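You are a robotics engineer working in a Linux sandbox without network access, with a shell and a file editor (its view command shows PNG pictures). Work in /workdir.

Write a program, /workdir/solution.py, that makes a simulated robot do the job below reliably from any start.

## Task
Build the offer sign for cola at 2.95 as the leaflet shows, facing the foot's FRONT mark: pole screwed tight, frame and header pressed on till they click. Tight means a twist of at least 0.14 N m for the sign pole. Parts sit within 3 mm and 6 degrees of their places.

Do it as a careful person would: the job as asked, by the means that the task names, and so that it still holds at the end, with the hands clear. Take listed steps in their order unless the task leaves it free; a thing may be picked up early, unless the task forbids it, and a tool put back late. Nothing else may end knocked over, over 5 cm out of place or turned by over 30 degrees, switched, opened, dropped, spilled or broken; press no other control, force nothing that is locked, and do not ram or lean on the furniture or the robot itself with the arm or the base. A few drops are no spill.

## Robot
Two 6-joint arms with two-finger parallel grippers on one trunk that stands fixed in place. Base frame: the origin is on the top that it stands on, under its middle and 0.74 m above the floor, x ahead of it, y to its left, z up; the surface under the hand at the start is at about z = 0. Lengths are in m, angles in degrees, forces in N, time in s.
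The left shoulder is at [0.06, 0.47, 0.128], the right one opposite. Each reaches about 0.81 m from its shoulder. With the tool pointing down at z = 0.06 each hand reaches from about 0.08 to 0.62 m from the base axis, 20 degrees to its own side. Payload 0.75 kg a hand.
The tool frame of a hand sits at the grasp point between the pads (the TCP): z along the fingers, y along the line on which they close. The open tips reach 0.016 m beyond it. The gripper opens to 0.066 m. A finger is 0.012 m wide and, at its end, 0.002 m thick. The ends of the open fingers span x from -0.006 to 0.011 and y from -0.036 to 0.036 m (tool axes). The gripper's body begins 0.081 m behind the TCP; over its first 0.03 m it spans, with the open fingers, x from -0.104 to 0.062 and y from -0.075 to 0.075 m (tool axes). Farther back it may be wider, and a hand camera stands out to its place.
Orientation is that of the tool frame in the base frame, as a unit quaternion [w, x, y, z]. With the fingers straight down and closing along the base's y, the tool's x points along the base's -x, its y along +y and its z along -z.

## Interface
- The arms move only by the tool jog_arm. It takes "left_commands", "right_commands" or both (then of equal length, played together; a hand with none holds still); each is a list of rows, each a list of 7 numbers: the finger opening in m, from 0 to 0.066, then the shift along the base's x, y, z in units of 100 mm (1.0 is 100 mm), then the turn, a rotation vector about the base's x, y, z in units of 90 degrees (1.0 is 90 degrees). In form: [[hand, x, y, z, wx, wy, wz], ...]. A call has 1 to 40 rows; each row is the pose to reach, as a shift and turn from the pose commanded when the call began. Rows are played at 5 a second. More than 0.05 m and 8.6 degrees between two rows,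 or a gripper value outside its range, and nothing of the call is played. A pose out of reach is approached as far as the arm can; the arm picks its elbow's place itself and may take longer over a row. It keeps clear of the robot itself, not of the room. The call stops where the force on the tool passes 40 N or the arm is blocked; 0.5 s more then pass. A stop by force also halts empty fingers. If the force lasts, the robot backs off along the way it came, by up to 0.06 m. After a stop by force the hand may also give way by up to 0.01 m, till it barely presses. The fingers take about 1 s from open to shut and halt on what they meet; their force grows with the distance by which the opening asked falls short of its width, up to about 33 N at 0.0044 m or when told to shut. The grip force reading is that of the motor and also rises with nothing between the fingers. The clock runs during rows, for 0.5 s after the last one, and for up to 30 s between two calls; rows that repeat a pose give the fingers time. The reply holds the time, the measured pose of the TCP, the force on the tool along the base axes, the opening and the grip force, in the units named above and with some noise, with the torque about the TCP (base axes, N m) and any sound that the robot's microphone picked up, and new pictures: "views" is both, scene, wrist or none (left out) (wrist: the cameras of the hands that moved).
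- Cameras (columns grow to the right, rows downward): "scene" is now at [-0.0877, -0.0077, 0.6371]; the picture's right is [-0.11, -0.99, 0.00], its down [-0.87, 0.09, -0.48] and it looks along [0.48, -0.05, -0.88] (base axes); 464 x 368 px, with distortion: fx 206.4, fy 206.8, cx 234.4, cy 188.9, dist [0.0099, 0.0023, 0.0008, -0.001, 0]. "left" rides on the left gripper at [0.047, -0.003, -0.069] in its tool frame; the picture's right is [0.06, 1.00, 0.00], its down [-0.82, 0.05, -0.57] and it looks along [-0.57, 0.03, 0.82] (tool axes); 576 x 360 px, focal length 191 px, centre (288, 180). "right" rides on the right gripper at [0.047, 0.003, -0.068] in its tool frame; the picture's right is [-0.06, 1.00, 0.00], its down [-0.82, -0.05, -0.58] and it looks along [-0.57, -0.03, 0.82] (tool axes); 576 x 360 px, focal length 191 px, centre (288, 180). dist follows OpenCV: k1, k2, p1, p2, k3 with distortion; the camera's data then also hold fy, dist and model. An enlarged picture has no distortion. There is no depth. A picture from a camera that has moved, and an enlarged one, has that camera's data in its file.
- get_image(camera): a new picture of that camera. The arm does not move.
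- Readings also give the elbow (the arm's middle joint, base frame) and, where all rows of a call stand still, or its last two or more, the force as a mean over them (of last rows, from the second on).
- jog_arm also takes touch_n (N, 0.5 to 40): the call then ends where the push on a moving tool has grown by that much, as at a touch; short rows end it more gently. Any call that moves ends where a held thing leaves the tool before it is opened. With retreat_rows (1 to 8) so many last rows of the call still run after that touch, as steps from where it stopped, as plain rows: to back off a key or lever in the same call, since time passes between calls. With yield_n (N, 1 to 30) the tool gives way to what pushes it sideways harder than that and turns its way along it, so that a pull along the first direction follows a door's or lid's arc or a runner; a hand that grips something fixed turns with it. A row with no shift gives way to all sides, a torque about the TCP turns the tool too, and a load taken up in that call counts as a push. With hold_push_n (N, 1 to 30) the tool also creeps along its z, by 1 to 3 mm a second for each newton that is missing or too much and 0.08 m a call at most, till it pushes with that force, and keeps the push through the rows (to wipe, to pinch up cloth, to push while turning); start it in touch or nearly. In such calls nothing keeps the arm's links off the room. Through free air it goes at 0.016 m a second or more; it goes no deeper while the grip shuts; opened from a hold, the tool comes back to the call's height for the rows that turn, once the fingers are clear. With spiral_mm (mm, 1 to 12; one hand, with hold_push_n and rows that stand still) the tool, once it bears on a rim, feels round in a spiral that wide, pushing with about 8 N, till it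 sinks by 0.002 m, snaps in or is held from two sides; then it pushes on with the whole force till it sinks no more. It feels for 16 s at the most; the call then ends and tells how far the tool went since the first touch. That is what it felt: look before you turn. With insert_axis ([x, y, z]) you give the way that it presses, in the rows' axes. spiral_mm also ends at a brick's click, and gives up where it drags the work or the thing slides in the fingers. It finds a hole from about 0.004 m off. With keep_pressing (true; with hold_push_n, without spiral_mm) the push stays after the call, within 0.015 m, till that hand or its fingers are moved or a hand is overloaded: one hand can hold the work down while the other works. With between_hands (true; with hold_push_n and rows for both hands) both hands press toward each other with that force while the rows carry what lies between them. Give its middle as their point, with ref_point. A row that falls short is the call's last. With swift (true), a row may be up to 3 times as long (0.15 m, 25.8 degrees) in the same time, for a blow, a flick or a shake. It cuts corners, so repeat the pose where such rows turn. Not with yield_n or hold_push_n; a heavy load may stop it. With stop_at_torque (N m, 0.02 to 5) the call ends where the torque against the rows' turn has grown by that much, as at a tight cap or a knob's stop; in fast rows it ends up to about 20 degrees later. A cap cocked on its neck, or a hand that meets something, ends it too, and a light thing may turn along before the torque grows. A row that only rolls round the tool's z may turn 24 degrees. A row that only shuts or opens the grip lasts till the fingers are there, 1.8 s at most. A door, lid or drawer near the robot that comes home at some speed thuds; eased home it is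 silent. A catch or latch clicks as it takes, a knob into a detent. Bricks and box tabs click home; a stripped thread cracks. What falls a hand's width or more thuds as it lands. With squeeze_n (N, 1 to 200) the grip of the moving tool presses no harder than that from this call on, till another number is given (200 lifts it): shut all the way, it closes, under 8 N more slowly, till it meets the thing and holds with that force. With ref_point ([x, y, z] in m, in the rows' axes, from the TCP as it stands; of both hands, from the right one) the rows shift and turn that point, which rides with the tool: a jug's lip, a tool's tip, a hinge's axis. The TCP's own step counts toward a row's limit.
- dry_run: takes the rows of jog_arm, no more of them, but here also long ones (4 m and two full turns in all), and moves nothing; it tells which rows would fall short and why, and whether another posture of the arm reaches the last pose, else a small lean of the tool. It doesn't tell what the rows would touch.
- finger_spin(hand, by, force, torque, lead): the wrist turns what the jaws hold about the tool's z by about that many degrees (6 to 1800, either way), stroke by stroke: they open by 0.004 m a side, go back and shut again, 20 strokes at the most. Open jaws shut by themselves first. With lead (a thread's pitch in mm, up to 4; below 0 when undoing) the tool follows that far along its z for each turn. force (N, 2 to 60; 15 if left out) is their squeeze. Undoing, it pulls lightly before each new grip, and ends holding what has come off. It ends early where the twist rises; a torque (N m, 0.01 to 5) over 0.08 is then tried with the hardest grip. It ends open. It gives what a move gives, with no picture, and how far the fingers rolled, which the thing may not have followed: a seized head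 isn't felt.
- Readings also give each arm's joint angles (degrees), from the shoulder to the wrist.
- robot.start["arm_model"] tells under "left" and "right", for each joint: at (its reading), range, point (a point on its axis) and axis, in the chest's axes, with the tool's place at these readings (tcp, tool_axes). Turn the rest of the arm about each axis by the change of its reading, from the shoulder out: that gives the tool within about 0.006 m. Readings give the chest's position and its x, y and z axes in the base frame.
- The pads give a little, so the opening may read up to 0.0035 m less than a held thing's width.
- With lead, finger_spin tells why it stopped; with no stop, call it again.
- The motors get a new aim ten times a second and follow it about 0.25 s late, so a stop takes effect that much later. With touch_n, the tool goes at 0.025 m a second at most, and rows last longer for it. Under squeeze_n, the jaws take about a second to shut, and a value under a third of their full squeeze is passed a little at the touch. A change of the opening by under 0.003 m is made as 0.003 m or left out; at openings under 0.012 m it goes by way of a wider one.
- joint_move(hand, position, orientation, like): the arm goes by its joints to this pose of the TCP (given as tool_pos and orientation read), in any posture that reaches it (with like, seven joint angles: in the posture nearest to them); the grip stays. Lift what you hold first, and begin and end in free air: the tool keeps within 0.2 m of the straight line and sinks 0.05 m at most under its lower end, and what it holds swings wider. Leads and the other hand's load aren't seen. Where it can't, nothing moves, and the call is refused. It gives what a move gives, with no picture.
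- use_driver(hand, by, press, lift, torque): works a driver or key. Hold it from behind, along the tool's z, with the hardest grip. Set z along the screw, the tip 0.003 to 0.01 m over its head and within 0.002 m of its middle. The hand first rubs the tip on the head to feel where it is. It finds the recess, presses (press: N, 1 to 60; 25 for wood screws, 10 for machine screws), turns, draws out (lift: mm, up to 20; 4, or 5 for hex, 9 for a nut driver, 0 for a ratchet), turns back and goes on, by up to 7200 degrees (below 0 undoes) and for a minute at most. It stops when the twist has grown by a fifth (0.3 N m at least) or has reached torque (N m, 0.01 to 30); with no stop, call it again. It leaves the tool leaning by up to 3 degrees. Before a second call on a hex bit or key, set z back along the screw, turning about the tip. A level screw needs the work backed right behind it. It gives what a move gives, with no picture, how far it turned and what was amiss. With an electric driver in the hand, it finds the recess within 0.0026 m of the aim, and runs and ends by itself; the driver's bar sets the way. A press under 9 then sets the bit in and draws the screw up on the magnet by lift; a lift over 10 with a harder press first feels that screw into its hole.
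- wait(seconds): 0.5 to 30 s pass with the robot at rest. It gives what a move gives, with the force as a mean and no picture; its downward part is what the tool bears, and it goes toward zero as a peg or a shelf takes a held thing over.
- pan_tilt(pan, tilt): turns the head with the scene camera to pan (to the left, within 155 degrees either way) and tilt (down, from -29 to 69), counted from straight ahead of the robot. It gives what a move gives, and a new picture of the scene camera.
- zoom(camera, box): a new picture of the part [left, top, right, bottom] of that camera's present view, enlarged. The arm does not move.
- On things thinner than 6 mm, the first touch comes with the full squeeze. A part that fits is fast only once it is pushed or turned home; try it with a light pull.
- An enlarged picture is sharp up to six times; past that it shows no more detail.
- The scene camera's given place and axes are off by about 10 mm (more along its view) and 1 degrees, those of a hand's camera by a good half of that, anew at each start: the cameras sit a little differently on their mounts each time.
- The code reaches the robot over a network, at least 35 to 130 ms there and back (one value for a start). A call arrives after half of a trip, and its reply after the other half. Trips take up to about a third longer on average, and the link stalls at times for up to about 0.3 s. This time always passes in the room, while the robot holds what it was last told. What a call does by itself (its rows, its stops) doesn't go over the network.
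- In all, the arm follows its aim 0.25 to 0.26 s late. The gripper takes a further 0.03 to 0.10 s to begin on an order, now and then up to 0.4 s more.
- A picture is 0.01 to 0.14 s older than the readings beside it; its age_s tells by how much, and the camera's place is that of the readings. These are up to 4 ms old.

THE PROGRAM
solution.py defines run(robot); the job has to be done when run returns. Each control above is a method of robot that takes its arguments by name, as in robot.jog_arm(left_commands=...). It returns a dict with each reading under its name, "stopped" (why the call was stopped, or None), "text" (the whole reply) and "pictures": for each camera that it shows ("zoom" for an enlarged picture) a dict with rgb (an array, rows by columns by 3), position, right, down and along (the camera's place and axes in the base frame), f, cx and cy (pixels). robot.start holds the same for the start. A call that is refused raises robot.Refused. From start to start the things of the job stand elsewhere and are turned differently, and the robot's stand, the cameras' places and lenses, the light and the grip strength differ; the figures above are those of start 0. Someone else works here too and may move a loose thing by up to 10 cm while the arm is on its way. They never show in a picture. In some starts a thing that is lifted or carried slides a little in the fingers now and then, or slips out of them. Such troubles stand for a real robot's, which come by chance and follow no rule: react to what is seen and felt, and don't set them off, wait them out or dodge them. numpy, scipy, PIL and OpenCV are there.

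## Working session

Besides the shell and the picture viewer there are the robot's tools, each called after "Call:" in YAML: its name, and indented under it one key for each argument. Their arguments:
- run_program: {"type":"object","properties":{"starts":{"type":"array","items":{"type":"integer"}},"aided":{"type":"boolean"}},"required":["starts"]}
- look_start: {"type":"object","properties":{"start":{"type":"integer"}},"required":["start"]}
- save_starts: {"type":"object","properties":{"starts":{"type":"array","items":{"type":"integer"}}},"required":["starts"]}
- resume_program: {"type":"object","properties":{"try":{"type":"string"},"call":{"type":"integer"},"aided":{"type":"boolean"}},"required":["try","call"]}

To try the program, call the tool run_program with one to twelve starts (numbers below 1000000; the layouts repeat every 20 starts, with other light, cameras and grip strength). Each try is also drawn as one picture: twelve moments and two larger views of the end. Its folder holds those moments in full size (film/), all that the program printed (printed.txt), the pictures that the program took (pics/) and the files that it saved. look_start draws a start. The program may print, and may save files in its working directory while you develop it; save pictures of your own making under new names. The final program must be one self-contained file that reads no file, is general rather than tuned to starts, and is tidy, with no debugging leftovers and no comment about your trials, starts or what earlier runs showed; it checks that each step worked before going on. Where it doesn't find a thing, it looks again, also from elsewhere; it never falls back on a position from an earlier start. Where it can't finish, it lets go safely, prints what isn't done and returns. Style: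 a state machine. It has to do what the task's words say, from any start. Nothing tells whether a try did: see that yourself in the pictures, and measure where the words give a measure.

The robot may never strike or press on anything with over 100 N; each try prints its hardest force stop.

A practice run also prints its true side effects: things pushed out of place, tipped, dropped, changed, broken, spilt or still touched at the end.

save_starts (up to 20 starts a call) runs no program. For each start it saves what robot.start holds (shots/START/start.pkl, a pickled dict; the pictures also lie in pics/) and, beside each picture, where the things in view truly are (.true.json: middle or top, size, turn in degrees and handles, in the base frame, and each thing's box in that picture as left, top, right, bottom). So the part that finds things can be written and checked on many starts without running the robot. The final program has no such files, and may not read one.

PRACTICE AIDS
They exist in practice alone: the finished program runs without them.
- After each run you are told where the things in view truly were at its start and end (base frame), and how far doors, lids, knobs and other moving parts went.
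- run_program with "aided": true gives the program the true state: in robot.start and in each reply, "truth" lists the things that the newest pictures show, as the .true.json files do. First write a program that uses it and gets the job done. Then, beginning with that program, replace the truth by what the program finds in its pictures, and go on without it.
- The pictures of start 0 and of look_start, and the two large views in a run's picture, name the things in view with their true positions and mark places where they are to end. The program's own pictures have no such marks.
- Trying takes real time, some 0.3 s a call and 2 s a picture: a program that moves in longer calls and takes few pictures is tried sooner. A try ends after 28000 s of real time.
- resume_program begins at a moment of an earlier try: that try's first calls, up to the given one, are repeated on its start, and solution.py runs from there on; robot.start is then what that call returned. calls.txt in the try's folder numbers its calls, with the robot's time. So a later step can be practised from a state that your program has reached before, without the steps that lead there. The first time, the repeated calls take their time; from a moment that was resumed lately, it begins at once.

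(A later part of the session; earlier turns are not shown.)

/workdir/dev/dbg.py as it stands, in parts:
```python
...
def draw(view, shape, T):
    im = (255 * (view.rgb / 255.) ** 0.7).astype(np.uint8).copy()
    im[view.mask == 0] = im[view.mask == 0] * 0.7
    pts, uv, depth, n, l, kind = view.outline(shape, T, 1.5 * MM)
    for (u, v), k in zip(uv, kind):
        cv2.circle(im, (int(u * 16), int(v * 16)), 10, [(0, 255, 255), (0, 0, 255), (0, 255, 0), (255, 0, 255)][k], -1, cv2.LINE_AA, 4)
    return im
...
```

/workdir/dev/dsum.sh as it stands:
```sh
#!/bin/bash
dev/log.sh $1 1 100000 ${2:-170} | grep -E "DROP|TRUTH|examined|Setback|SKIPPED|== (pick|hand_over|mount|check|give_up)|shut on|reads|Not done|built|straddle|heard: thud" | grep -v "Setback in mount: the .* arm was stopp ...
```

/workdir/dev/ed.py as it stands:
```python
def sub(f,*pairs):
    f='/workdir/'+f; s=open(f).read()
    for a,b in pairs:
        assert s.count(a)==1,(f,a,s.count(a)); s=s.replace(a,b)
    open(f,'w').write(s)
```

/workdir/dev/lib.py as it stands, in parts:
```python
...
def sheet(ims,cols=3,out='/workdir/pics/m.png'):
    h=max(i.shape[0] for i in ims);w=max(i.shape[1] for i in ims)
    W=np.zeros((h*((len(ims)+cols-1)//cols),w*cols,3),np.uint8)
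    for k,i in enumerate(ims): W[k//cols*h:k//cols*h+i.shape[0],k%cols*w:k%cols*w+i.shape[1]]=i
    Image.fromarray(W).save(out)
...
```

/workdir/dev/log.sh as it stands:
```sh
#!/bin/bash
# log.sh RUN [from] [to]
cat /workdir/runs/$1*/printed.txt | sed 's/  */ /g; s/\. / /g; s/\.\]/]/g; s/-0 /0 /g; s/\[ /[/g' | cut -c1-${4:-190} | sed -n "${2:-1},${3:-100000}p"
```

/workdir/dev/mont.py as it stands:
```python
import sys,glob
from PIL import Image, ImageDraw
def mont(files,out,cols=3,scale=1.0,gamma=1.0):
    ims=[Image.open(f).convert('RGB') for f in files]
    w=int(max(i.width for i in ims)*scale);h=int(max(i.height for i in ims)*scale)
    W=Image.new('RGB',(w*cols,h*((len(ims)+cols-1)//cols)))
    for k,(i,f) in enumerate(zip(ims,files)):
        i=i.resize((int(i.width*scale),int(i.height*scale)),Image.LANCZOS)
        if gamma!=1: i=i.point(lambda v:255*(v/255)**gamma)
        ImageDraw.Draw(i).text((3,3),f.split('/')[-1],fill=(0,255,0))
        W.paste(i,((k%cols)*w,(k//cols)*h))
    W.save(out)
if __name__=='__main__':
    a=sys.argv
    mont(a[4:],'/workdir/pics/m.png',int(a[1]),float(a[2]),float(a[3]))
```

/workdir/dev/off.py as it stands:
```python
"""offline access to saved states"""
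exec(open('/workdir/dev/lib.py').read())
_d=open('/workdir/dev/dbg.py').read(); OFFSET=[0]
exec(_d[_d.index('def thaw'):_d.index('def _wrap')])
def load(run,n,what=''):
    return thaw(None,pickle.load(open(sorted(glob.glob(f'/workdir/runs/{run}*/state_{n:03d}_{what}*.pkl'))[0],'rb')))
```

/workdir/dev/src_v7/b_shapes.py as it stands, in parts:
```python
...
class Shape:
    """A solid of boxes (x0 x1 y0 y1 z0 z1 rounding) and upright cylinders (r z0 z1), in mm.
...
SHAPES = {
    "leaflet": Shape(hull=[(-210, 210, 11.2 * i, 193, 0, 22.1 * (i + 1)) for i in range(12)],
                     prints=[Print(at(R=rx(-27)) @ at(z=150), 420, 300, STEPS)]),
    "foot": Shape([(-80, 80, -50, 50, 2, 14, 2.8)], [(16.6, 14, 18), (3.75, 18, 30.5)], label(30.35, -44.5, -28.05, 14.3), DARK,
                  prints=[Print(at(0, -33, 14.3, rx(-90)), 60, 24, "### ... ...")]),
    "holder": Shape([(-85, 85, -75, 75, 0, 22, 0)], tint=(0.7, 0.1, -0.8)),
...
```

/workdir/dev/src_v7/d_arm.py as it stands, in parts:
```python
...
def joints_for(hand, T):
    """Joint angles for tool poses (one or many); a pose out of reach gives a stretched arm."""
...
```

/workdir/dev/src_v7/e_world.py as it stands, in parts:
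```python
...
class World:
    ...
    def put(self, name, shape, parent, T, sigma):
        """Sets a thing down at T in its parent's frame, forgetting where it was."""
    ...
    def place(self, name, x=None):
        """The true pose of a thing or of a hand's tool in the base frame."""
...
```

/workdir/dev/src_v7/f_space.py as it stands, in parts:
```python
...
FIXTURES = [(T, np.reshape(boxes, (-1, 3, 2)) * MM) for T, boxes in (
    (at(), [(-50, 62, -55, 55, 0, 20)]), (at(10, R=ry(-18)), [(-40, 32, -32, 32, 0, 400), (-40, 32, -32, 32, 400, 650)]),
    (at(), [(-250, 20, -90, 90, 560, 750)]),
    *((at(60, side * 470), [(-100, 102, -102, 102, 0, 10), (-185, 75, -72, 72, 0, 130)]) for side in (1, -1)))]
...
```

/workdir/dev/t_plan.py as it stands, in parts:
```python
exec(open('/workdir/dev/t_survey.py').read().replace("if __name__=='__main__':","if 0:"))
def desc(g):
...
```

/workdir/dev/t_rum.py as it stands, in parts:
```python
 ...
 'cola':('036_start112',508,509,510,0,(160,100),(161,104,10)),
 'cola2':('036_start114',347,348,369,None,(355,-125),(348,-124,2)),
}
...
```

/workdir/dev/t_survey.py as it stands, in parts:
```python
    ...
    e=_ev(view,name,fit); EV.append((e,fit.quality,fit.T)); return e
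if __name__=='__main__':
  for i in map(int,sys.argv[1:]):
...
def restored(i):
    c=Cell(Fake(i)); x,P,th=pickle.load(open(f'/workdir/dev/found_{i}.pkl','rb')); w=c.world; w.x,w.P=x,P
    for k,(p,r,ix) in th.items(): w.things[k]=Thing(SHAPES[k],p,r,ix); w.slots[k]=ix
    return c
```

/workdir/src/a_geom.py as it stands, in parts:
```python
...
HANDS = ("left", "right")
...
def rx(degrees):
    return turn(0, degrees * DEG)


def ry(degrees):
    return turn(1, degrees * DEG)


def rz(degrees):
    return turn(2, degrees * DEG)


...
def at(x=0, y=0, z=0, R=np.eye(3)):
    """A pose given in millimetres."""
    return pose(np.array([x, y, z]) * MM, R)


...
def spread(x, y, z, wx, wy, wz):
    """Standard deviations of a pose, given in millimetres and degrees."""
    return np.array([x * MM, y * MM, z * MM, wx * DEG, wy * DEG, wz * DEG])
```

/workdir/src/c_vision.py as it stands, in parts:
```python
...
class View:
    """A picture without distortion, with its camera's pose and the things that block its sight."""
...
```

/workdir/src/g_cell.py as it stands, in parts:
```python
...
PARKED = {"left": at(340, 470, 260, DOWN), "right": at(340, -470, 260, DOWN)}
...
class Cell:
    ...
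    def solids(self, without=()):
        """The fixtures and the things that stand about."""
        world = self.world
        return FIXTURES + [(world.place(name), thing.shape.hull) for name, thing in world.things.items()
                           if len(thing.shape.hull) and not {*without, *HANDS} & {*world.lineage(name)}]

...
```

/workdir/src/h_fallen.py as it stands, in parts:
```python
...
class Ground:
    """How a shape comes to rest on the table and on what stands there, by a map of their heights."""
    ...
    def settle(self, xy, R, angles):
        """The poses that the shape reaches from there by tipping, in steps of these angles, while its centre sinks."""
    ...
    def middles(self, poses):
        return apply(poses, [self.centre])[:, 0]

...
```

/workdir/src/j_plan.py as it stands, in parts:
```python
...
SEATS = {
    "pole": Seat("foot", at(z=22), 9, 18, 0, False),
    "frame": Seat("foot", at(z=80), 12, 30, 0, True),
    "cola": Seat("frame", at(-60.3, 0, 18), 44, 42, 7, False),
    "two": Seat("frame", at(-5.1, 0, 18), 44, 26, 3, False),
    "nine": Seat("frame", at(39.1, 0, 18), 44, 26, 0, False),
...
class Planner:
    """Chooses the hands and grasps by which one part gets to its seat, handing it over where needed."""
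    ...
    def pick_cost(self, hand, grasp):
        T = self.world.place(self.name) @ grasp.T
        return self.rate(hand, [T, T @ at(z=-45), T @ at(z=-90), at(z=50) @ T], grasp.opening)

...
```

```bash
cd /workdir; dev/dsum.sh 037_start112 175 | grep -v "shut on\|straddle off\|heard: thud\|== check\|== mount"
```

```text
 #9 examined foot by scene: best 1.15 flipped 0.00 elsewhere 0.67 on None mid [163.7 -24.9 -6.8] z [0 0 1] y [0.6 0.8 0 ] cpu 3
 #11 examined holder by scene: best 1.04 flipped 0.68 elsewhere 0.32 on None mid [114.4 -250.9 8.8] z [0 0 1] y [1 -0.2 0 ] cpu 5
 #13 examined frame by scene: best 0.95 flipped 0.61 elsewhere 0.51 on None mid [240 209.1 8.2] z [1 0.2 -0.1] y [0.1 0 1 ] cpu 8
 #15 examined header by scene: best 1.26 flipped 0.64 elsewhere 0.00 on None mid [332.7 230.3 19.3] z [0 0 1] y [1 0 0] cpu 10
 #16 examined holder by scene: best 1.12 flipped 0.68 elsewhere 0.06 on None mid [115 -252.1 10.2] z [0 0 1] y [1 -0.2 0 ] cpu 13
 #19 examined pole by scene: best 0.71 flipped 0.49 elsewhere 0.27 on None mid [21.2 122.1 12.8] z [-0.6 0.8 -0.1] y [-0.8 -0.6 0 ] cpu 16
== pick pole #20 left pad [0 0 44] z [0.9 0 -0.5] x [-0.5 0 -0.9] open 42
 #23 examined pole by left: best 0.61 flipped 0.00 elsewhere 0.34 on None mid [35.1 118.7 19.2] z [-0.6 0.8 -0.1] y [-0.8 -0.6 0 ] cpu 21
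 #49 DROP pole from [181.6 -13.2 116.3]
 #63 examined pole by scene: best 0.71 flipped 0.50 elsewhere 0.41 on None mid [105.1 -2.5 26.6] z [-1 0.2 -0.1] y [-0.2 -1 0 ] cpu 38
 #63 TRUTH pole [116 0 27] yaw 82.0 tilt 95 found
== pick pole #63 left pad [0 0 9] z [1 0 0] x [0 0 1] open 49
 #66 examined pole by left: best 0.73 flipped 0.00 elsewhere 0.44 on None mid [105.3 -2 26.9] z [-1 0.2 -0.1] y [-0.2 -1 0 ] cpu 45
 #77 DROP pole from [106.1 1 62.4]
Setback in pick: the left arm was stopped.
 #89 examined pole by scene: best 0.75 flipped 0.54 elsewhere 0.01 on None mid [112.2 -1.5 26.5] z [-1 0.2 -0.1] y [-0.2 -1 0 ] cpu 52
 #89 TRUTH pole [124 1 27] yaw 82.0 tilt 95 found
== pick pole #89 left pad [0 0 9] z [1 0 0] x [0 0 1] open 49
 #92 examined pole by left: best 0.82 flipped 0.59 elsewhere 0.06 on None mid [113 1 26.4] z [-1 0.2 -0.1] y [-0.2 -1 0 ] cpu 60
== hand_over pole #105 right pad [0 0 44] z [0 0 -1] x [-0.9 -0.5 0 ] open 42
== pick frame #224 left pad [-65 14.2 9 ] z [0 -1 0] x [1 0 0] open 38
 #227 examined frame by left: best 1.05 flipped 0.74 elsewhere 0.69 on None mid [251.4 209.9 6.3] z [1 0.2 -0.1] y [0.1 0 1 ] cpu 83
 #237 DROP frame from [249 206.4 59 ]
Setback in pick: the left arm was stopped.
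 #248 examined frame by scene: best 0.95 flipped 0.63 elsewhere 0.34 on None mid [247.7 208.4 7.5] z [1 0.2 -0.1] y [0.1 0 1 ] cpu 92
 #248 TRUTH frame [242 208 8] yaw 99.0 tilt 99 found
== pick frame #248 left pad [-65 14.2 9 ] z [0 -1 0] x [1 0 0] open 38
 #251 examined frame by left: best 0.92 flipped 0.63 elsewhere 0.00 on None mid [249.3 207.2 6.5] z [1 0.2 -0.1] y [0.1 0 1 ] cpu 98
== hand_over frame #262 right pad [0 0 14] z [-0.2 0 -1 ] x [-1 0 0.2] open 44
== pick cola #326 right pad [0 0 60] z [-0.3 0 -1 ] x [-1 0 0.3] open 24
 #360 DROP cola from [139.6 21.1 195.4]
 #377 examined cola by scene: best 0.71 flipped 0.70 elsewhere 0.33 on None mid [46 65.2 15.6] z [0.7 -0.7 0.1] y [0.2 0.3 0.9] cpu 191
 #377 TRUTH cola [47 65 2] yaw 138.0 tilt 90 found
== pick cola #377 left pad [0 4.5 33 ] z [0 -0.9 0.5] x [0 0.5 0.9] open 66
 #380 examined cola by left: best 0.54 flipped 0.47 elsewhere 0.00 on None mid [50.4 66.8 15.9] z [0.7 -0.7 0.2] y [0 0.4 0.9] cpu 197
 #381 left reads cola: False turned [0 0 0]
Setback in pick: the cola is not where it was.
 #390 examined cola by left: best 0.14 flipped 0.14 elsewhere 0.07 on None mid [160.8 19.4 48.9] z [0 0 -1] y [0.6 0.8 0 ] cpu 204
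 #394 examined cola by right: best 0.59 flipped 0.00 elsewhere 0.56 on None mid [64.3 48.2 26.9] z [-0.1 0.1 1 ] y [0.7 -0.7 0.1] cpu 211
 #398 examined cola by left: best 0.53 flipped 0.46 elsewhere 0.00 on None mid [43.8 70.8 13.9] z [0.7 -0.7 0 ] y [0 0 1] cpu 217
 #402 examined cola by right: best 0.42 flipped 0.00 elsewhere 0.00 on None mid [55.3 54.6 19.8] z [-0.8 0.6 0.1] y [0.2 0 1 ] cpu 221
 #406 examined cola by left: best 0.78 flipped 0.00 elsewhere 0.00 on None mid [48.4 62.1 2.2] z [-0.7 -0.7 0 ] y [0 0 1] cpu 228
 #406 TRUTH cola [47 65 2] yaw 138.0 tilt 90 found
Setback in choose: the cola cannot be brought to its place from where it is.
 #418 examined cola by scene: best 0.79 flipped 0.79 elsewhere 0.34 on None mid [45.9 64.8 18.6] z [0.7 -0.7 0.1] y [0.2 0.3 0.9] cpu 307
 #418 TRUTH cola [47 65 2] yaw 138.0 tilt 90 found
== pick cola #418 left pad [0 4.5 33 ] z [0 -0.9 0.5] x [0 0.5 0.9] open 66
 #421 examined cola by left: best 0.53 flipped 0.53 elsewhere 0.00 on None mid [53.8 65 2.5] z [-0.8 0.7 0 ] y [0 0 1] cpu 314
 #422 left reads cola: False turned [0 0 0]
Setback in pick: the cola lies otherwise than it seemed.
Setback in choose: the cola cannot be brought to its place from where it is.
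 #428 examined cola by left: best 0.13 flipped 0.13 elsewhere 0.09 on None mid [161.6 25.3 50.2] z [-0.8 0.6 0.1] y [0.6 0.8 0 ] cpu 322
 #432 examined cola by right: best 0.60 flipped 0.57 elsewhere 0.53 on None mid [74.7 40.6 45 ] z [0 0 1] y [0.7 -0.7 0 ] cpu 329
 #436 examined cola by left: best 0.52 flipped 0.42 elsewhere 0.52 on None mid [43.4 71.7 14.9] z [0.7 0.7 0 ] y [0.1 0 1 ] cpu 336
 #440 examined cola by right: best 0.43 flipped 0.00 elsewhere 0.00 on None mid [53 52.8 19.3] z [0.8 -0.6 -0.2] y [0.2 0 1 ] cpu 341
 #444 examined cola by left: best 0.52 flipped 0.51 elsewhere 0.00 on None mid [61.5 76.6 35.9] z [0.7 -0.7 0 ] y [0.6 0.6 0.5] cpu 350
 #448 examined cola by right: best 0.48 flipped 0.00 elsewhere 0.00 on None mid [55.4 45.7 23.9] z [-0.8 0.5 0.3] y [0.4 0.1 0.9] cpu 358
 #451 examined cola by right: best 0.24 flipped 0.00 elsewhere 0.02 on None mid [60.2 -255.4 59.3] z [0.1 1 0.1] y [-1 0.1 -0.1] cpu 363
 #455 examined cola by left: best 0.06 flipped 0.00 elsewhere 0.00 on None mid [65.9 -226.2 56.2] z [0 0 -1] y [-0.9 -0.4 0 ] cpu 368
 #459 examined cola by right: best 0.16 flipped 0.16 elsewhere 0.00 on None mid [57.8 -333.8 18.1] z [0 -0.9 -0.4] y [0 -0.4 0.9] cpu 375
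 #463 examined cola by left: best 0.24 flipped 0.21 elsewhere 0.00 on None mid [59.6 -335.2 19.4] z [0 0.9 0.5] y [0 -0.5 0.9] cpu 381
 #467 examined cola by right: best 0.17 flipped 0.00 elsewhere 0.05 on None mid [57.2 -275.9 55.1] z [-0.2 0 1 ] y [1 -0.2 0.2] cpu 387
 #471 examined cola by left: best 0.37 flipped 0.00 elsewhere 0.05 on None mid [83.2 -313.9 54.6] z [-1 0.1 0.1] y [0 -0.8 0.6] cpu 393
 #475 examined cola by right: best 0.53 flipped 0.00 elsewhere 0.00 on None mid [57.5 47.1 23.9] z [0.3 0.9 -0.2] y [0.4 0.1 0.9] cpu 403
 #479 examined cola by left: best 0.61 flipped 0.61 elsewhere 0.00 on None mid [63.3 85.2 13.1] z [-0.7 -0.7 0.3] y [-0.2 -0.2 -1 ] cpu 415
 #479 TRUTH cola [47 65 2] yaw 138.0 tilt 90 found
== pick cola #479 left pad [0 -4.5 33 ] z [0 0.9 0.5] x [0 0.5 -0.9] open 66
 #482 examined cola by left: best 0.43 flipped 0.43 elsewhere 0.00 on None mid [59.2 73.3 30.5] z [-0.8 0.6 0 ] y [0.6 0.7 0.4] cpu 422
Setback in pick: the cola is not where it was.
 #493 examined cola by scene: best 0.54 flipped 0.53 elsewhere 0.30 on None mid [46.5 65.5 18.6] z [-0.6 -0.6 0.4] y [0.2 0.4 0.9] cpu 493
 #496 examined cola by left: best 0.19 flipped 0.19 elsewhere 0.09 on None mid [142.2 33.2 47.2] z [0 0 -1] y [0.6 0.8 0 ] cpu 499
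 #500 examined cola by right: best 0.57 flipped 0.00 elsewhere 0.56 on None mid [65.9 48.1 28.5] z [0.1 -0.1 -1 ] y [-0.7 0.7 -0.1] cpu 506
 #504 examined cola by left: best 0.51 flipped 0.50 elsewhere 0.26 on None mid [42.5 74.6 17.5] z [-0.7 0.7 0.1] y [0.1 0 1 ] cpu 514
 #508 examined cola by right: best 0.24 flipped 0.20 elsewhere 0.00 on None mid [57.9 58.7 19.1] z [0.8 -0.5 -0.4] y [0.5 0.2 0.8] cpu 520
 #512 examined cola by left: best 0.42 flipped 0.42 elsewhere 0.00 on None mid [52.8 66.8 22 ] z [-0.7 0.7 0 ] y [0.5 0.5 0.7] cpu 530
 #516 examined cola by right: best 0.46 flipped 0.00 elsewhere 0.00 on None mid [57.5 47.4 33.9] z [0.5 -0.4 -0.8] y [0.8 -0.2 0.6] cpu 538
 #519 examined cola by right: best 0.17 flipped 0.00 elsewhere 0.01 on None mid [64.1 -242.1 56.4] z [-0.1 -1 0 ] y [1 -0.2 0.2] cpu 544
 #523 examined cola by left: best 0.10 flipped 0.00 elsewhere 0.01 on None mid [82.2 -222.7 54.2] z [0.1 1 0 ] y [1 -0.1 0 ] cpu 549
 #527 examined cola by right: best 0.18 flipped 0.18 elsewhere 0.00 on None mid [60 -279.8 78 ] z [0.7 -0.5 0.6] y [-0.7 -0.6 0.3] cpu 555
 #531 examined cola by left: best 0.41 flipped 0.00 elsewhere 0.25 on None mid [86.8 -282.8 76.8] z [1 -0.1 -0.1] y [0 0.7 -0.7] cpu 561
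 #535 examined cola by right: best 0.46 flipped 0.00 elsewhere 0.00 on None mid [59.2 47.9 25.9] z [-0.9 0.4 0.3] y [0.4 0.2 0.9] cpu 572
 #539 examined cola by left: best 0.23 flipped 0.22 elsewhere 0.00 on None mid [155.8 43.3 16.5] z [0.6 0.8 0 ] y [0 0 1] cpu 585
 #543 examined cola by right: best 0.33 flipped 0.31 elsewhere 0.01 on None mid [204 -223.2 17.1] z [-0.2 -1 0 ] y [0.5 -0.1 0.8] cpu 597
 #547 examined cola by left: best 0.32 flipped 0.28 elsewhere 0.13 on None mid [119.6 -285.1 96.1] z [-1 0.2 -0.1] y [0.2 1 -0.1] cpu 609
 #551 examined cola by right: best 0.59 flipped 0.58 elsewhere 0.00 on None mid [193.6 -225.5 55.1] z [0.1 -1 -0.1] y [-1 -0.1 -0.3] cpu 621
 #555 examined cola by left: best 0.31 flipped 0.00 elsewhere 0.22 on None mid [145.4 -286.6 83.8] z [0.7 -0.7 -0.2] y [-0.7 -0.7 0 ] cpu 634
 #555 TRUTH cola [47 65 2] yaw 138.0 tilt 90 NOT FOUND
Setback in survey: no camera shows the cola.
 #566 examined cola by scene: best 0.69 flipped 0.69 elsewhere 0.25 on None mid [47 66.2 17.8] z [0.7 -0.7 0.1] y [0.2 0.3 0.9] cpu 707
 #566 TRUTH cola [47 65 2] yaw 138.0 tilt 90 found
== pick cola #566 left pad [0 4.5 33 ] z [0 -0.9 0.5] x [0 0.5 0.9] open 66
 #569 examined cola by left: best 0.52 flipped 0.52 elsewhere 0.00 on None mid [53.2 69.4 2.2] z [0.7 -0.7 -0.1] y [0.1 0 1 ] cpu 715
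 #570 left reads cola: False turned [0 0 0]
Setback in pick: the cola lies otherwise than it seemed.
Setback in choose: the cola cannot be brought to its place from where it is.
 #576 examined cola by left: best 0.21 flipped 0.21 elsewhere 0.09 on None mid [137.9 37.1 46.8] z [0 0 1] y [-0.6 -0.8 0 ] cpu 723
 #580 examined cola by right: best 0.36 flipped 0.35 elsewhere 0.34 on None mid [64.3 57.3 34.4] z [-0.6 0.5 0.6] y [-0.4 0.4 -0.8] cpu 730
 #584 examined cola by left: best 0.40 flipped 0.40 elsewhere 0.00 on None mid [35.1 84.4 33.9] z [0.1 0.1 1 ] y [-0.7 0.7 0 ] cpu 738
 #588 examined cola by right: best 0.41 flipped 0.41 elsewhere 0.00 on None mid [55.4 52.2 22 ] z [0.5 0.8 -0.2] y [0.3 0 1 ] cpu 745
 #592 examined cola by left: best 0.51 flipped 0.20 elsewhere 0.34 on None mid [49.6 64.5 1.8] z [-0.7 -0.8 0 ] y [0 0 1] cpu 756
 #596 examined cola by right: best 0.46 flipped 0.00 elsewhere 0.00 on None mid [58.5 49.8 24.9] z [-0.9 0.4 0.4] y [0.5 0.2 0.9] cpu 764
 #599 examined cola by right: best 0.22 flipped 0.00 elsewhere 0.01 on None mid [63.5 -226.9 60.2] z [-0.2 -0.1 1 ] y [-1 0.1 -0.1] cpu 770
 #603 examined cola by left: best 0.13 flipped 0.02 elsewhere 0.02 on None mid [76.4 -205 79.7] z [-0.2 -1 0 ] y [0.9 -0.1 0.4] cpu 776
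 #607 examined cola by right: best 0.13 flipped 0.13 elsewhere 0.10 on None mid [58.6 -275.8 81.6] z [0 0.8 -0.6] y [-1 0.1 0.1] cpu 783
 #611 examined cola by left: best 0.32 flipped 0.31 elsewhere 0.00 on None mid [82 -293.9 77.7] z [1 -0.1 -0.1] y [0.1 0 1 ] cpu 789
 #615 examined cola by right: best 0.20 flipped 0.16 elsewhere 0.00 on None mid [55.1 -271.2 80.5] z [-0.3 0.7 0.6] y [0.9 0.4 -0.1] cpu 795
 #619 examined cola by left: best 0.46 flipped 0.00 elsewhere 0.06 on None mid [79.3 -312.4 56.3] z [-1 0 -0] y [0 0.9 -0.3] cpu 801
 #623 examined cola by right: best 0.39 flipped 0.00 elsewhere 0.00 on None mid [55 52.1 19.5] z [-0.4 -0.9 0.2] y [0.3 0.1 0.9] cpu 812
 #627 examined cola by left: best 0.26 flipped 0.26 elsewhere 0.00 on None mid [156.1 45.8 17.9] z [0.8 -0.6 0 ] y [-0.1 0 1 ] cpu 825
 #631 examined cola by right: best 0.29 flipped 0.26 elsewhere 0.01 on None mid [199.3 -226.3 20.1] z [0.2 1 0 ] y [0.6 -0.1 0.8] cpu 837
 #635 examined cola by left: best 0.42 flipped 0.42 elsewhere 0.02 on None mid [95.1 -279.6 110.9] z [0 0.1 1 ] y [0 1 -0.1] cpu 849
 #639 examined cola by right: best 0.56 flipped 0.56 elsewhere 0.35 on None mid [141.2 -172.6 76.3] z [0.6 -0.7 -0.3] y [-0.8 -0.5 -0.3] cpu 863
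 #643 examined cola by left: best 0.55 flipped 0.55 elsewhere 0.01 on None mid [154.6 -193.5 108 ] z [-1 0 0] y [0 1 0.2] cpu 876
 #643 TRUTH cola [47 65 2] yaw 138.0 tilt 90 NOT FOUND
Setback in survey: no camera shows the cola.
 #649 examined cola by left: best 0.22 flipped 0.22 elsewhere 0.09 on None mid [146.3 37.6 47.2] z [-0.1 0 1 ] y [-0.6 -0.8 0 ] cpu 884
 #653 examined cola by right: best 0.58 flipped 0.00 elsewhere 0.56 on None mid [66.7 51.6 27 ] z [0.1 -0.1 -1 ] y [0.7 -0.7 0.1] cpu 891
 #657 examined cola by left: best 0.39 flipped 0.39 elsewhere 0.00 on None mid [35.3 86 37.3] z [-0.1 0 -1 ] y [-0.7 0.7 0.1] cpu 898
 #661 examined cola by right: best 0.14 flipped 0.13 elsewhere 0.00 on None mid [59.8 59.7 17.4] z [0.8 -0.6 -0.2] y [0.4 0.3 0.9] cpu 905
 #665 examined cola by left: best 0.34 flipped 0.20 elsewhere 0.32 on None mid [49.8 64.1 2.7] z [-0.7 -0.7 0.1] y [0.1 0.1 1 ] cpu 915
 #669 examined cola by right: best 0.43 flipped 0.00 elsewhere 0.00 on None mid [61.4 47.8 26.7] z [0.9 -0.4 -0.4] y [0.5 0.2 0.9] cpu 923
 #672 examined cola by right: best 0.13 flipped 0.00 elsewhere 0.09 on None mid [72.5 -203.3 71.4] z [0.1 -0.1 1 ] y [-0.9 0.3 0.2] cpu 929
 #676 examined cola by left: best 0.14 flipped 0.00 elsewhere 0.00 on None mid [75.9 -225.3 65.1] z [-0.1 -0.1 1 ] y [1 -0.2 0.1] cpu 934
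 #680 examined cola by right: best 0.27 flipped 0.21 elsewhere 0.00 on None mid [60.1 -269.1 78.5] z [0.3 1 -0.1] y [-0.8 0.2 -0.6] cpu 940
 #684 examined cola by left: best 0.38 flipped 0.38 elsewhere 0.00 on None mid [116.5 -313.7 71.2] z [0.6 -0.3 -0.7] y [0.1 0.9 -0.4] cpu 946
 #688 examined cola by right: best 0.47 flipped 0.46 elsewhere 0.00 on None mid [61.6 44.4 38.1] z [0.3 -0.4 -0.9] y [0.9 -0.2 0.4] cpu 959
 #692 examined cola by left: best 0.34 flipped 0.33 elsewhere 0.00 on None mid [155.6 44 22.8] z [0.5 0.7 -0.5] y [0.2 0.4 0.9] cpu 971
 #696 examined cola by right: best 0.37 flipped 0.00 elsewhere 0.30 on None mid [177.6 -231.2 58.8] z [0.2 1 0 ] y [1 -0.2 0.1] cpu 984
 #700 examined cola by left: best 0.40 flipped 0.40 elsewhere 0.05 on None mid [137.9 -217.1 106.5] z [0 0.2 -1 ] y [0.9 0.5 0.1] cpu 998
 #704 examined cola by right: best 0.31 flipped 0.28 elsewhere 0.01 on None mid [204.1 -225.7 16.2] z [0.8 -0.2 -0.6] y [0.6 -0.1 0.8] cpu 1011
 #708 examined cola by left: best 0.51 flipped 0.44 elsewhere 0.47 on None mid [96.2 -274.5 95.7] z [0 -0.3 1 ] y [0 1 0.3] cpu 1024
 #708 TRUTH cola [47 65 2] yaw 138.0 tilt 90 NOT FOUND
Setback in survey: no camera shows the cola.
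 #714 examined cola by left: best 0.24 flipped 0.24 elsewhere 0.05 on None mid [142.3 39.1 47.1] z [0.8 -0.5 0 ] y [0.6 0.8 0 ] cpu 1031
 #718 examined cola by right: best 0.59 flipped 0.59 elsewhere 0.53 on None mid [74.1 38.6 44.9] z [0 0 1] y [0.7 -0.7 0 ] cpu 1039
 #722 examined cola by left: best 0.45 flipped 0.00 elsewhere 0.44 on None mid [54.5 64.1 2.3] z [0.7 -0.7 0 ] y [0 0 -1] cpu 1046
 #726 examined cola by right: best 0.39 flipped 0.33 elsewhere 0.00 on None mid [59 52.7 16.3] z [0.7 -0.7 0.1] y [-0.1 0 1 ] cpu 1053
 #730 examined cola by left: best 0.42 flipped 0.12 elsewhere 0.35 on None mid [50.3 64.3 1.1] z [-0.7 -0.7 0 ] y [0 0 -1] cpu 1063
 #734 examined cola by right: best 0.45 flipped 0.00 elsewhere 0.00 on None mid [59.8 47.8 25.7] z [-0.8 0.4 0.4] y [0.5 0.2 0.9] cpu 1072
 #737 examined cola by right: best 0.12 flipped 0.00 elsewhere 0.04 on None mid [65.8 -240 56.1] z [0.2 1 0 ] y [1 -0.2 0.1] cpu 1078
 #741 examined cola by left: best 0.12 flipped 0.02 elsewhere 0.00 on None mid [80 -212.4 77.5] z [0.2 0 -1 ] y [-1 0.2 -0.2] cpu 1083
 #745 examined cola by right: best 0.16 flipped 0.14 elsewhere 0.00 on None mid [63.2 -258.7 89.9] z [-0.2 -0.1 -1 ] y [-1 -0.2 0.2] cpu 1089
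 #749 examined cola by left: best 0.33 flipped 0.32 elsewhere 0.00 on None mid [88.2 -274.4 104 ] z [-0.2 0 -1 ] y [-0.2 -1 0 ] cpu 1095
 #753 examined cola by right: best 0.18 flipped 0.00 elsewhere 0.02 on None mid [58.7 -275.5 72.1] z [-0.3 0.7 0.6] y [0.9 0.4 0 ] cpu 1100
 #757 examined cola by left: best 0.39 flipped 0.39 elsewhere 0.00 on None mid [68.2 -320.7 34.2] z [1 0 -0] y [0 1 -0.2] cpu 1107
 #761 examined cola by right: best 0.08 flipped 0.07 elsewhere 0.01 on None mid [76.3 -326.2 33.1] z [0 0 -1] y [-0.3 -1 0 ] cpu 1114
 #765 examined cola by left: best 0.35 flipped 0.35 elsewhere 0.00 on None mid [95.1 -287.3 80.9] z [1 0.2 0.1] y [0.1 0.4 -0.9] cpu 1121
 #769 examined cola by right: best 0.38 flipped -0.07 elsewhere 0.23 on None mid [52.1 77.2 -0.7] z [-0.8 0.5 0 ] y [0.1 0.1 1 ] cpu 1134
 #773 examined cola by left: best 0.24 flipped 0.23 elsewhere 0.00 on None mid [157.8 45.6 15.8] z [-0.8 0.6 0 ] y [0 0 1] cpu 1146
 #777 examined cola by right: best 0.35 flipped 0.29 elsewhere 0.01 on None mid [204 -225.2 15.4] z [0.8 -0.2 -0.6] y [0.6 -0.1 0.8] cpu 1159
 #781 examined cola by left: best 0.51 flipped 0.28 elsewhere 0.49 on None mid [94.6 -274.3 96.7] z [-1 0 0] y [0 1 0.2] cpu 1171
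 #785 examined cola by right: best 0.48 flipped 0.48 elsewhere 0.29 on None mid [179.1 -229.5 57.8] z [0.1 0 -1 ] y [-1 0.1 -0.1] cpu 1183
 #789 examined cola by left: best 0.40 flipped 0.39 elsewhere 0.05 on None mid [141.7 -199.9 108.8] z [0 0.2 -1 ] y [0.7 0.7 0.1] cpu 1196
 #789 TRUTH cola [47 65 2] yaw 138.0 tilt 90 NOT FOUND
Setback in survey: no camera shows the cola.
== give_up cola #789 
SKIPPED cola
== pick two #792 right pad [0 0 60] z [0 0 -1] x [1 0 0] open 24
 #821 DROP two from [183.6 -6.1 193.8]
 #836 examined two by scene: best 0.82 flipped 0.82 elsewhere 0.10 on None mid [256.9 266.9 2.1] z [0 1 0] y [0 0 1] cpu 1216
 #836 TRUTH two [257 264 2] yaw -2.0 tilt 90 found
== pick two #836 left pad [0 4.5 33 ] z [0 -1 0] x [0 0 1] open 52
 #839 examined two by left: best 1.04 flipped 0.95 elsewhere 0.00 on None mid [258.2 265.4 0.4] z [0 1 -0] y [0 0 1] cpu 1220
 #840 left reads two: False turned [0 0 0]
== hand_over two #853 right pad [0 0 60] z [-0.3 0 -1 ] x [-1 0 0.3] open 24
 #861 right reads two: True turned [36.4 123.7 125.6]
== hand_over two #861 right pad [0 0 60] z [-0.3 0 -1 ] x [-1 0 0.3] open 24
== pick nine #935 right pad [0 0 60] z [0 0 -1] x [1 0 0] open 24
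 #950 DROP nine from [64.1 -262.4 97.2]
Setback in pick: the right arm was stopped.
 #963 examined nine by scene: best 0.94 flipped 0.93 elsewhere 0.43 on None mid [60.2 -300.5 37 ] z [0.2 1 0 ] y [-1 0.2 0 ] cpu 1248
 #963 TRUTH nine [55 -298 38] yaw -71.0 tilt 90 found
== pick nine #963 right pad [-9 0 14] z [1 0 0] x [0 0 -1] open 24
 #966 examined nine by right: best 1.01 flipped 0.93 elsewhere 0.43 on None mid [59.6 -299.3 38.7] z [0.2 1 0 ] y [-1 0.2 0 ] cpu 1253
 #967 right reads nine: False turned [0 0 0]
== hand_over nine #978 left pad [0 0 60] z [0.3 0 -1 ] x [-1 0 -0.3] open 24
Setback in hand_over: the nine is not where it was.
== hand_over nine #989 left pad [0 0 60] z [0.3 0 -1 ] x [-1 0 -0.3] open 24
 #997 left reads nine: False turned [64.2 153.9 67.7]
Setback in hand_over: the print of the nine does not show.
== hand_over nine #1001 left pad [0 0 60] z [0.5 0 -0.9] x [0.9 0 0.5] open 24
 #1009 left reads nine: True turned [171.5 -39.6 37.7]
== hand_over nine #1009 left pad [9 0 14] z [-1 0 0] x [0 0 1] open 24
== hand_over nine #1033 right pad [0 0 60] z [-0.3 0 -1 ] x [-1 0 0.3] open 24
== pick five #1102 right pad [0 0 60] z [0 0 -1] x [1 0 0] open 24
 #1116 DROP five from [133.3 -199.1 62.6]
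Setback in pick: the right arm was stopped.
 #1128 examined five by scene: best 1.07 flipped 0.79 elsewhere 0.00 on holder mid [133.8 -200.5 41.4] z [0 0 1] y [1 -0.2 0 ] cpu 1286
 #1128 TRUTH five [129 -199 43] yaw -100.0 tilt 0 found
== pick five #1128 right pad [0 0 60] z [0 0 -1] x [1 0 0] open 24
== pick header #1190 left pad [0 0 27] z [0.3 0 -1 ] x [1 0 0.3] open 36
 #1193 examined header by left: best 1.06 flipped 0.86 elsewhere 0.53 on None mid [344.9 234.7 20.7] z [0 0 1] y [1 0 0] cpu 1302
 #1205 DROP header from [339.8 237.4 37.4]
Setback in pick: the left arm was stopped.
 #1216 examined header by scene: best 1.26 flipped 1.00 elsewhere 0.00 on None mid [340.3 237.1 20.5] z [0 0 1] y [-1 0 -0] cpu 1312
 #1216 TRUTH header [340 234 19] yaw -91.0 tilt 0 found
== pick header #1216 left pad [0 0 27] z [0.3 0 -1 ] x [-1 0 -0.3] open 36
 #1219 examined header by left: best 1.06 flipped 0.98 elsewhere 0.00 on None mid [342.8 240.5 19.1] z [0 0 1] y [-1 0 0] cpu 1317
The sign is built.
```

```bash
cd /workdir; python3 dev/mont.py 3 0.9 0.8 runs/037_start112/rum_377_*.jpg runs/037_start112/rum_380_*.jpg runs/037_start112/rum_406_*.jpg runs/037_start112/rum_398_*.jpg runs/037_start112/rum_402_*.jpg runs/037_start112/rum_394_*.jpg; python3 -c "
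from PIL import Image; print(Image.open('/workdir/pics/m.png').size)"
```

```text
(11274, 672)
```

```bash
cd /workdir; cat dev/rum.py; python3 - <<'E'
from PIL import Image
import glob
for n in (377,380,406,398,402,394):
    f=glob.glob(f'runs/037_start112/rum_{n}_*.jpg')[0]; print(f,Image.open(f).size)
E
python3 dev/rum.py 3 0.8 runs/037_start112/rum_377_scene_cola.jpg:0,1 runs/037_start112/rum_380_left_cola.jpg runs/037_start112/rum_406_left_cola.jpg runs/037_start112/rum_398_left_cola.jpg runs/037_start112/rum_402_right_cola.jpg
```

```text
import sys,glob
from PIL import Image, ImageDraw
cols=int(sys.argv[1]); sc=float(sys.argv[2]); ims=[]
for a in sys.argv[3:]:
    f,_,sel=a.partition(':'); f=glob.glob(f)[0]; i=Image.open(f); w=576 if i.height==360 else 464
    for k in range(i.width//w):
        if sel and str(k) not in sel.split(','): continue
        c=i.crop((k*w,0,k*w+w,i.height)); c=c.resize((int(w*sc),int(i.height*sc)),Image.LANCZOS); ImageDraw.Draw(c).text((3,3),f.split('/')[-1]+f':{k}',fill=(255,0,255)); ims.append(c)
w=max(i.width for i in ims);h=max(i.height for i in ims)
W=Image.new('RGB',(w*cols,h*((len(ims)+cols-1)//cols)))
for k,i in enumerate(ims): W.paste(i,(k%cols*w,k//cols*h))
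W.save('/workdir/pics/m.png')
runs/037_start112/rum_377_scene_cola.jpg (4176, 374)
runs/037_start112/rum_380_left_cola.jpg (576, 360)
runs/037_start112/rum_406_left_cola.jpg (576, 360)
runs/037_start112/rum_398_left_cola.jpg (576, 360)
runs/037_start112/rum_402_right_cola.jpg (576, 360)
runs/037_start112/rum_394_right_cola.jpg (576, 360)
```

View /workdir/pics/m.png

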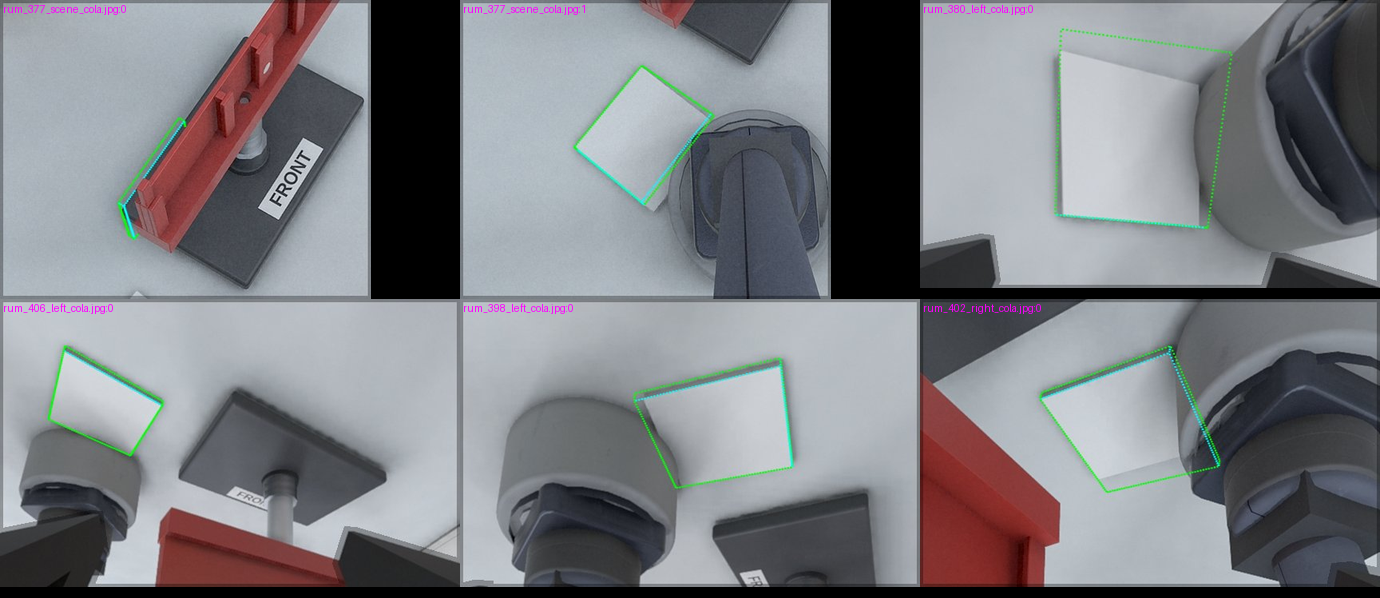

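```bash
cd /workdir; export OMP_NUM_THREADS=1 OPENBLAS_NUM_THREADS=1; python3 - <<'E'
exec(open('/workdir/dev/off.py').read())
ims=[]
for n,k in ((377,1),(380,0),(406,0),(398,0),(402,0),(394,0)):
    v=pickle.load(open(f'runs/037_start112/rum_{n}_cola.pkl','rb'))[k]
    V=View(dict(rgb=v[0],f=v[1],cx=v[2][0]+.5,cy=v[2][1]+.5),v[3])
    im=draw(V,[(Shape(cylinders=[(48,0,45)]),at()),(Shape([(-40,32,-32,32,0,400,0)]),at(10,R=ry(-18)))],g=.9); ims.append(cv2.resize(im,None,fx=.8,fy=.8))
sheet(ims)
E
```

```text
(no output)
```

View /workdir/pics/m.png

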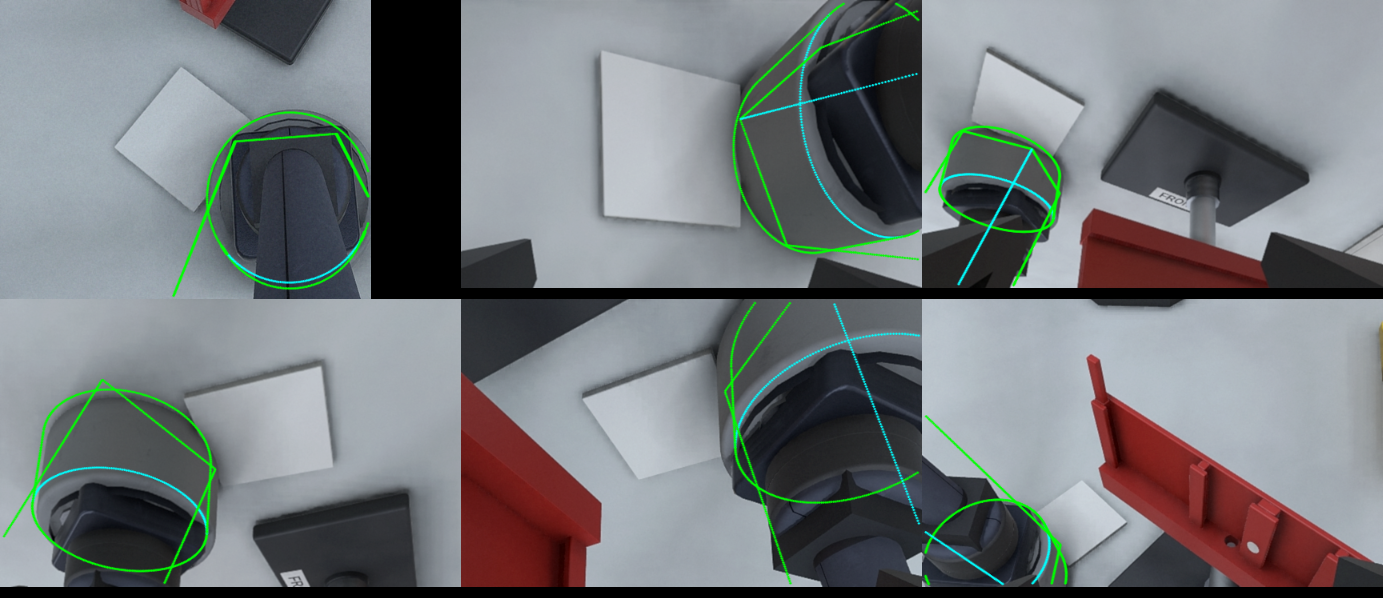

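```bash
cd /workdir; export OMP_NUM_THREADS=1 OPENBLAS_NUM_THREADS=1; python3 - <<'E'
exec(open('dev/ed.py').read())
sub('src/f_space.py',
("""    (at(), [(-50, 62, -55, 55, 0, 20)]), (at(10, R=ry(-18)), [(-40, 32, -32, 32, 0, 400), (-40, 32, -32, 32, 400, 650)]),
""","""    (at(), [(-48, 48, -18, 18, 0, 65), (-18, 18, -48, 48, 0, 65), (-36, 36, -36, 36, 0, 65)]),
    (at(10, R=ry(-18)), [(-40, 32, -32, 32, 60, 400), (-40, 32, -32, 32, 400, 650)]),
"""))
E
cat > dev/t_lying.py <<'E'
"""how often a part that lies somewhere has no plan"""
exec(open('/workdir/dev/t_survey.py').read().replace("if __name__=='__main__':","if 0:"))
R=np.random.default_rng(1)
def cases(i,name,count):
    c=restored(i); w=c.world
    for h in HANDS: w.joints[h]=joints_for(h,PARKED[h])
    a=w.place(name)[:3,3]; b=w.place('foot')[:3,3]
    for n,seat in SEATS.items():
        if n==name: break
        w.put(n,SHAPES[n],seat.parent,seat.T,spread(1,1,1,1,1,1))
    g=Ground(SHAPES[name],c.solids(without=[name])); k=0
    while k<count:
        xy=(a+(b-a)*R.uniform(0,1.2))[:2]+R.normal(0,.07,2)
        rest=rx(R.choice([90,-90])) if name!='pole' else ry(94.6)
        T=g.settle(xy[None],(rz(R.uniform(0,360))@rest)[None],(24,12,6,3,1.5))[0]
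        if g.middles(T[None])[0,2]>(.03 if name!='frame' else .04): continue
        w.put(name,SHAPES[name],None,T,spread(1,1,1,1,1,1)); k+=1; yield c,g.middles(T[None])[0]
if __name__=='__main__':
  for name in sys.argv[1].split(','):
    bad=tot=0
    for i in range(20):
        for c,m in cases(i,name,int(sys.argv[2])):
            tot+=1; P=Planner(c,name)
            if min(P.pick_cost(h,g) for h in HANDS for g in P.grasps)==np.inf: bad+=1; print(i,name,(m*1e3).round(),end='; ')
    print('\n',name,bad,'of',tot,flush=True)
E
(timeout 570 python3 dev/t_lying.py cola,pole,header 4 > /tmp/p0.txt 2>&1 &) ; timeout 570 python3 dev/t_lying.py two,frame 4 > /tmp/p1.txt 2>&1; sleep 45; cat /tmp/p0.txt /tmp/p1.txt
```

```text
0 cola [ 261. -150.   16.]; 1 cola [82. -5. 20.]; 2 cola [77. 92. 16.]; 3 cola [277.   4.  10.]; 5 cola [423.  70.   9.]; 5 cola [315.  57.  16.]; 7 cola [ 347. -105.   14.]; 9 cola [236. -21.  16.]; 10 cola [ 154. -158.    2.]; 10 cola [146. -64.  25.]; 11 cola [313. -80.  16.]; 11 cola [381.  21.  16.]; 13 cola [244. -45.  24.]; 14 cola [252.  -9.  16.]; 15 cola [201. -66.  16.]; 15 cola [237. 119.  12.]; 18 cola [102.   1.  14.]; 19 cola [445.  12.  13.]; 19 cola [253.  -4.  16.]; 
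 cola 19 of 80
1 pole [52. 31. 14.]; 3 pole [ 213. -153.   14.]; 3 pole [ 316. -199.   20.]; 10 pole [-77.  97.  13.]; 10 pole [ 84. -44.  13.]; 
 pole 5 of 80
2 header [407. 173.  18.]; 5 header [ 405. -115.   23.]; 11 header [367.  46.  18.]; 17 header [ 444. -115.   18.]; 18 header [147. 180.  17.]; 
 header 5 of 80
0 two [ 313. -159.   11.]; 0 two [ 213. -171.    3.]; 1 two [ 76. -44.   2.]; 1 two [120.  78.  16.]; 1 two [189.   9.  16.]; 2 two [117.  22.  16.]; 2 two [ 20. -56.  12.]; 3 two [ 295. -152.   16.]; 5 two [410.   9.  12.]; 5 two [ 363. -143.   17.]; 5 two [334. -89.  12.]; 10 two [147.  -4.  28.]; 11 two [391.  32.  13.]; 11 two [ 278. -186.   16.]; 13 two [286.  40.  16.]; 15 two [242. -97.   2.]; 19 two [364.  12.  16.]; 
 two 17 of 80
18 frame [94. -6. 18.]; 
 frame 1 of 80
```

```bash
cd /workdir; export OMP_NUM_THREADS=1 OPENBLAS_NUM_THREADS=1; cp -r src dev/src_v8; python3 - <<'E'
s=open('dev/t_rum.py').read()
s=s.replace(" 'cola2':",""" 'base':('037_start112',367,368,377,1,(47,65),(47,65,2)),
 'baseL':('037_start112',367,368,380,0,(47,65,20),(47,65,2)),
 'baseL2':('037_start112',367,368,398,0,(47,65),(47,65,2)),
 'baseR':('037_start112',367,368,402,0,(47,65),(47,65,2)),
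 'cola2':""")
open('dev/t_rum.py','w').write(s)
E
ls runs/037_start112/ | grep -E "state_3[67]|chg_3"; python3 dev/t_rum.py nine nineL base baseL baseL2 baseR
```

```text
chg_368.pkl
chg_368.png
chg_387.pkl
chg_387.png
state_362_recover_cola.pkl
state_367_survey_cola.pkl
state_377_choose_cola.pkl
state_377_pick_cola.pkl
nine best 0.65 None mid [371. 155.  14.] z [0.47 0.81 0.35] y [ 0.12  0.34 -0.93] truth (377, 157, 2) all [0.65 0.1  0.08 0.12 0.04 0.   0.  ] 4s
nineL best 0.65 None mid [375. 155.  17.] z [-0.41 -0.84 -0.35] y [ 0.1   0.34 -0.93] truth (377, 157, 2) all [0.58 0.65 0.38 0.52 0.47 0.   0.  ] 4s
base best 0.72 None mid [44. 60. 12.] z [ 0.75 -0.66  0.01] y [-0.2  -0.21  0.96] truth (47, 65, 2) all [0.72 0.61 0.37 0.37 0.4  0.37 0.33 0.37 0.29 0.   0.  ] 7s
baseL best 0.61 None mid [50. 63.  2.] z [ 0.67  0.74 -0.01] y [0.01 0.   1.  ] truth (47, 65, 2) all [0.61 0.61 0.61 0.61 0.61 0.55 0.52 0.53 0.51 0.   0.  ] 7s
baseL2 best 0.81 None mid [53. 62.  2.] z [-0.67 -0.74  0.01] y [0.   0.01 1.  ] truth (47, 65, 2) all [0.74 0.73 0.71 0.72 0.7  0.81 0.81 0.81 0.81 0.   0.  ] 8s
baseR best 0.70 None mid [51. 70.  0.] z [ 0.66  0.75 -0.01] y [ 0.02 -0.01  1.  ] truth (47, 65, 2) all [0.7  0.7  0.7  0.7  0.7  0.6  0.61 0.6  0.62 0.   0.  ] 8s
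```

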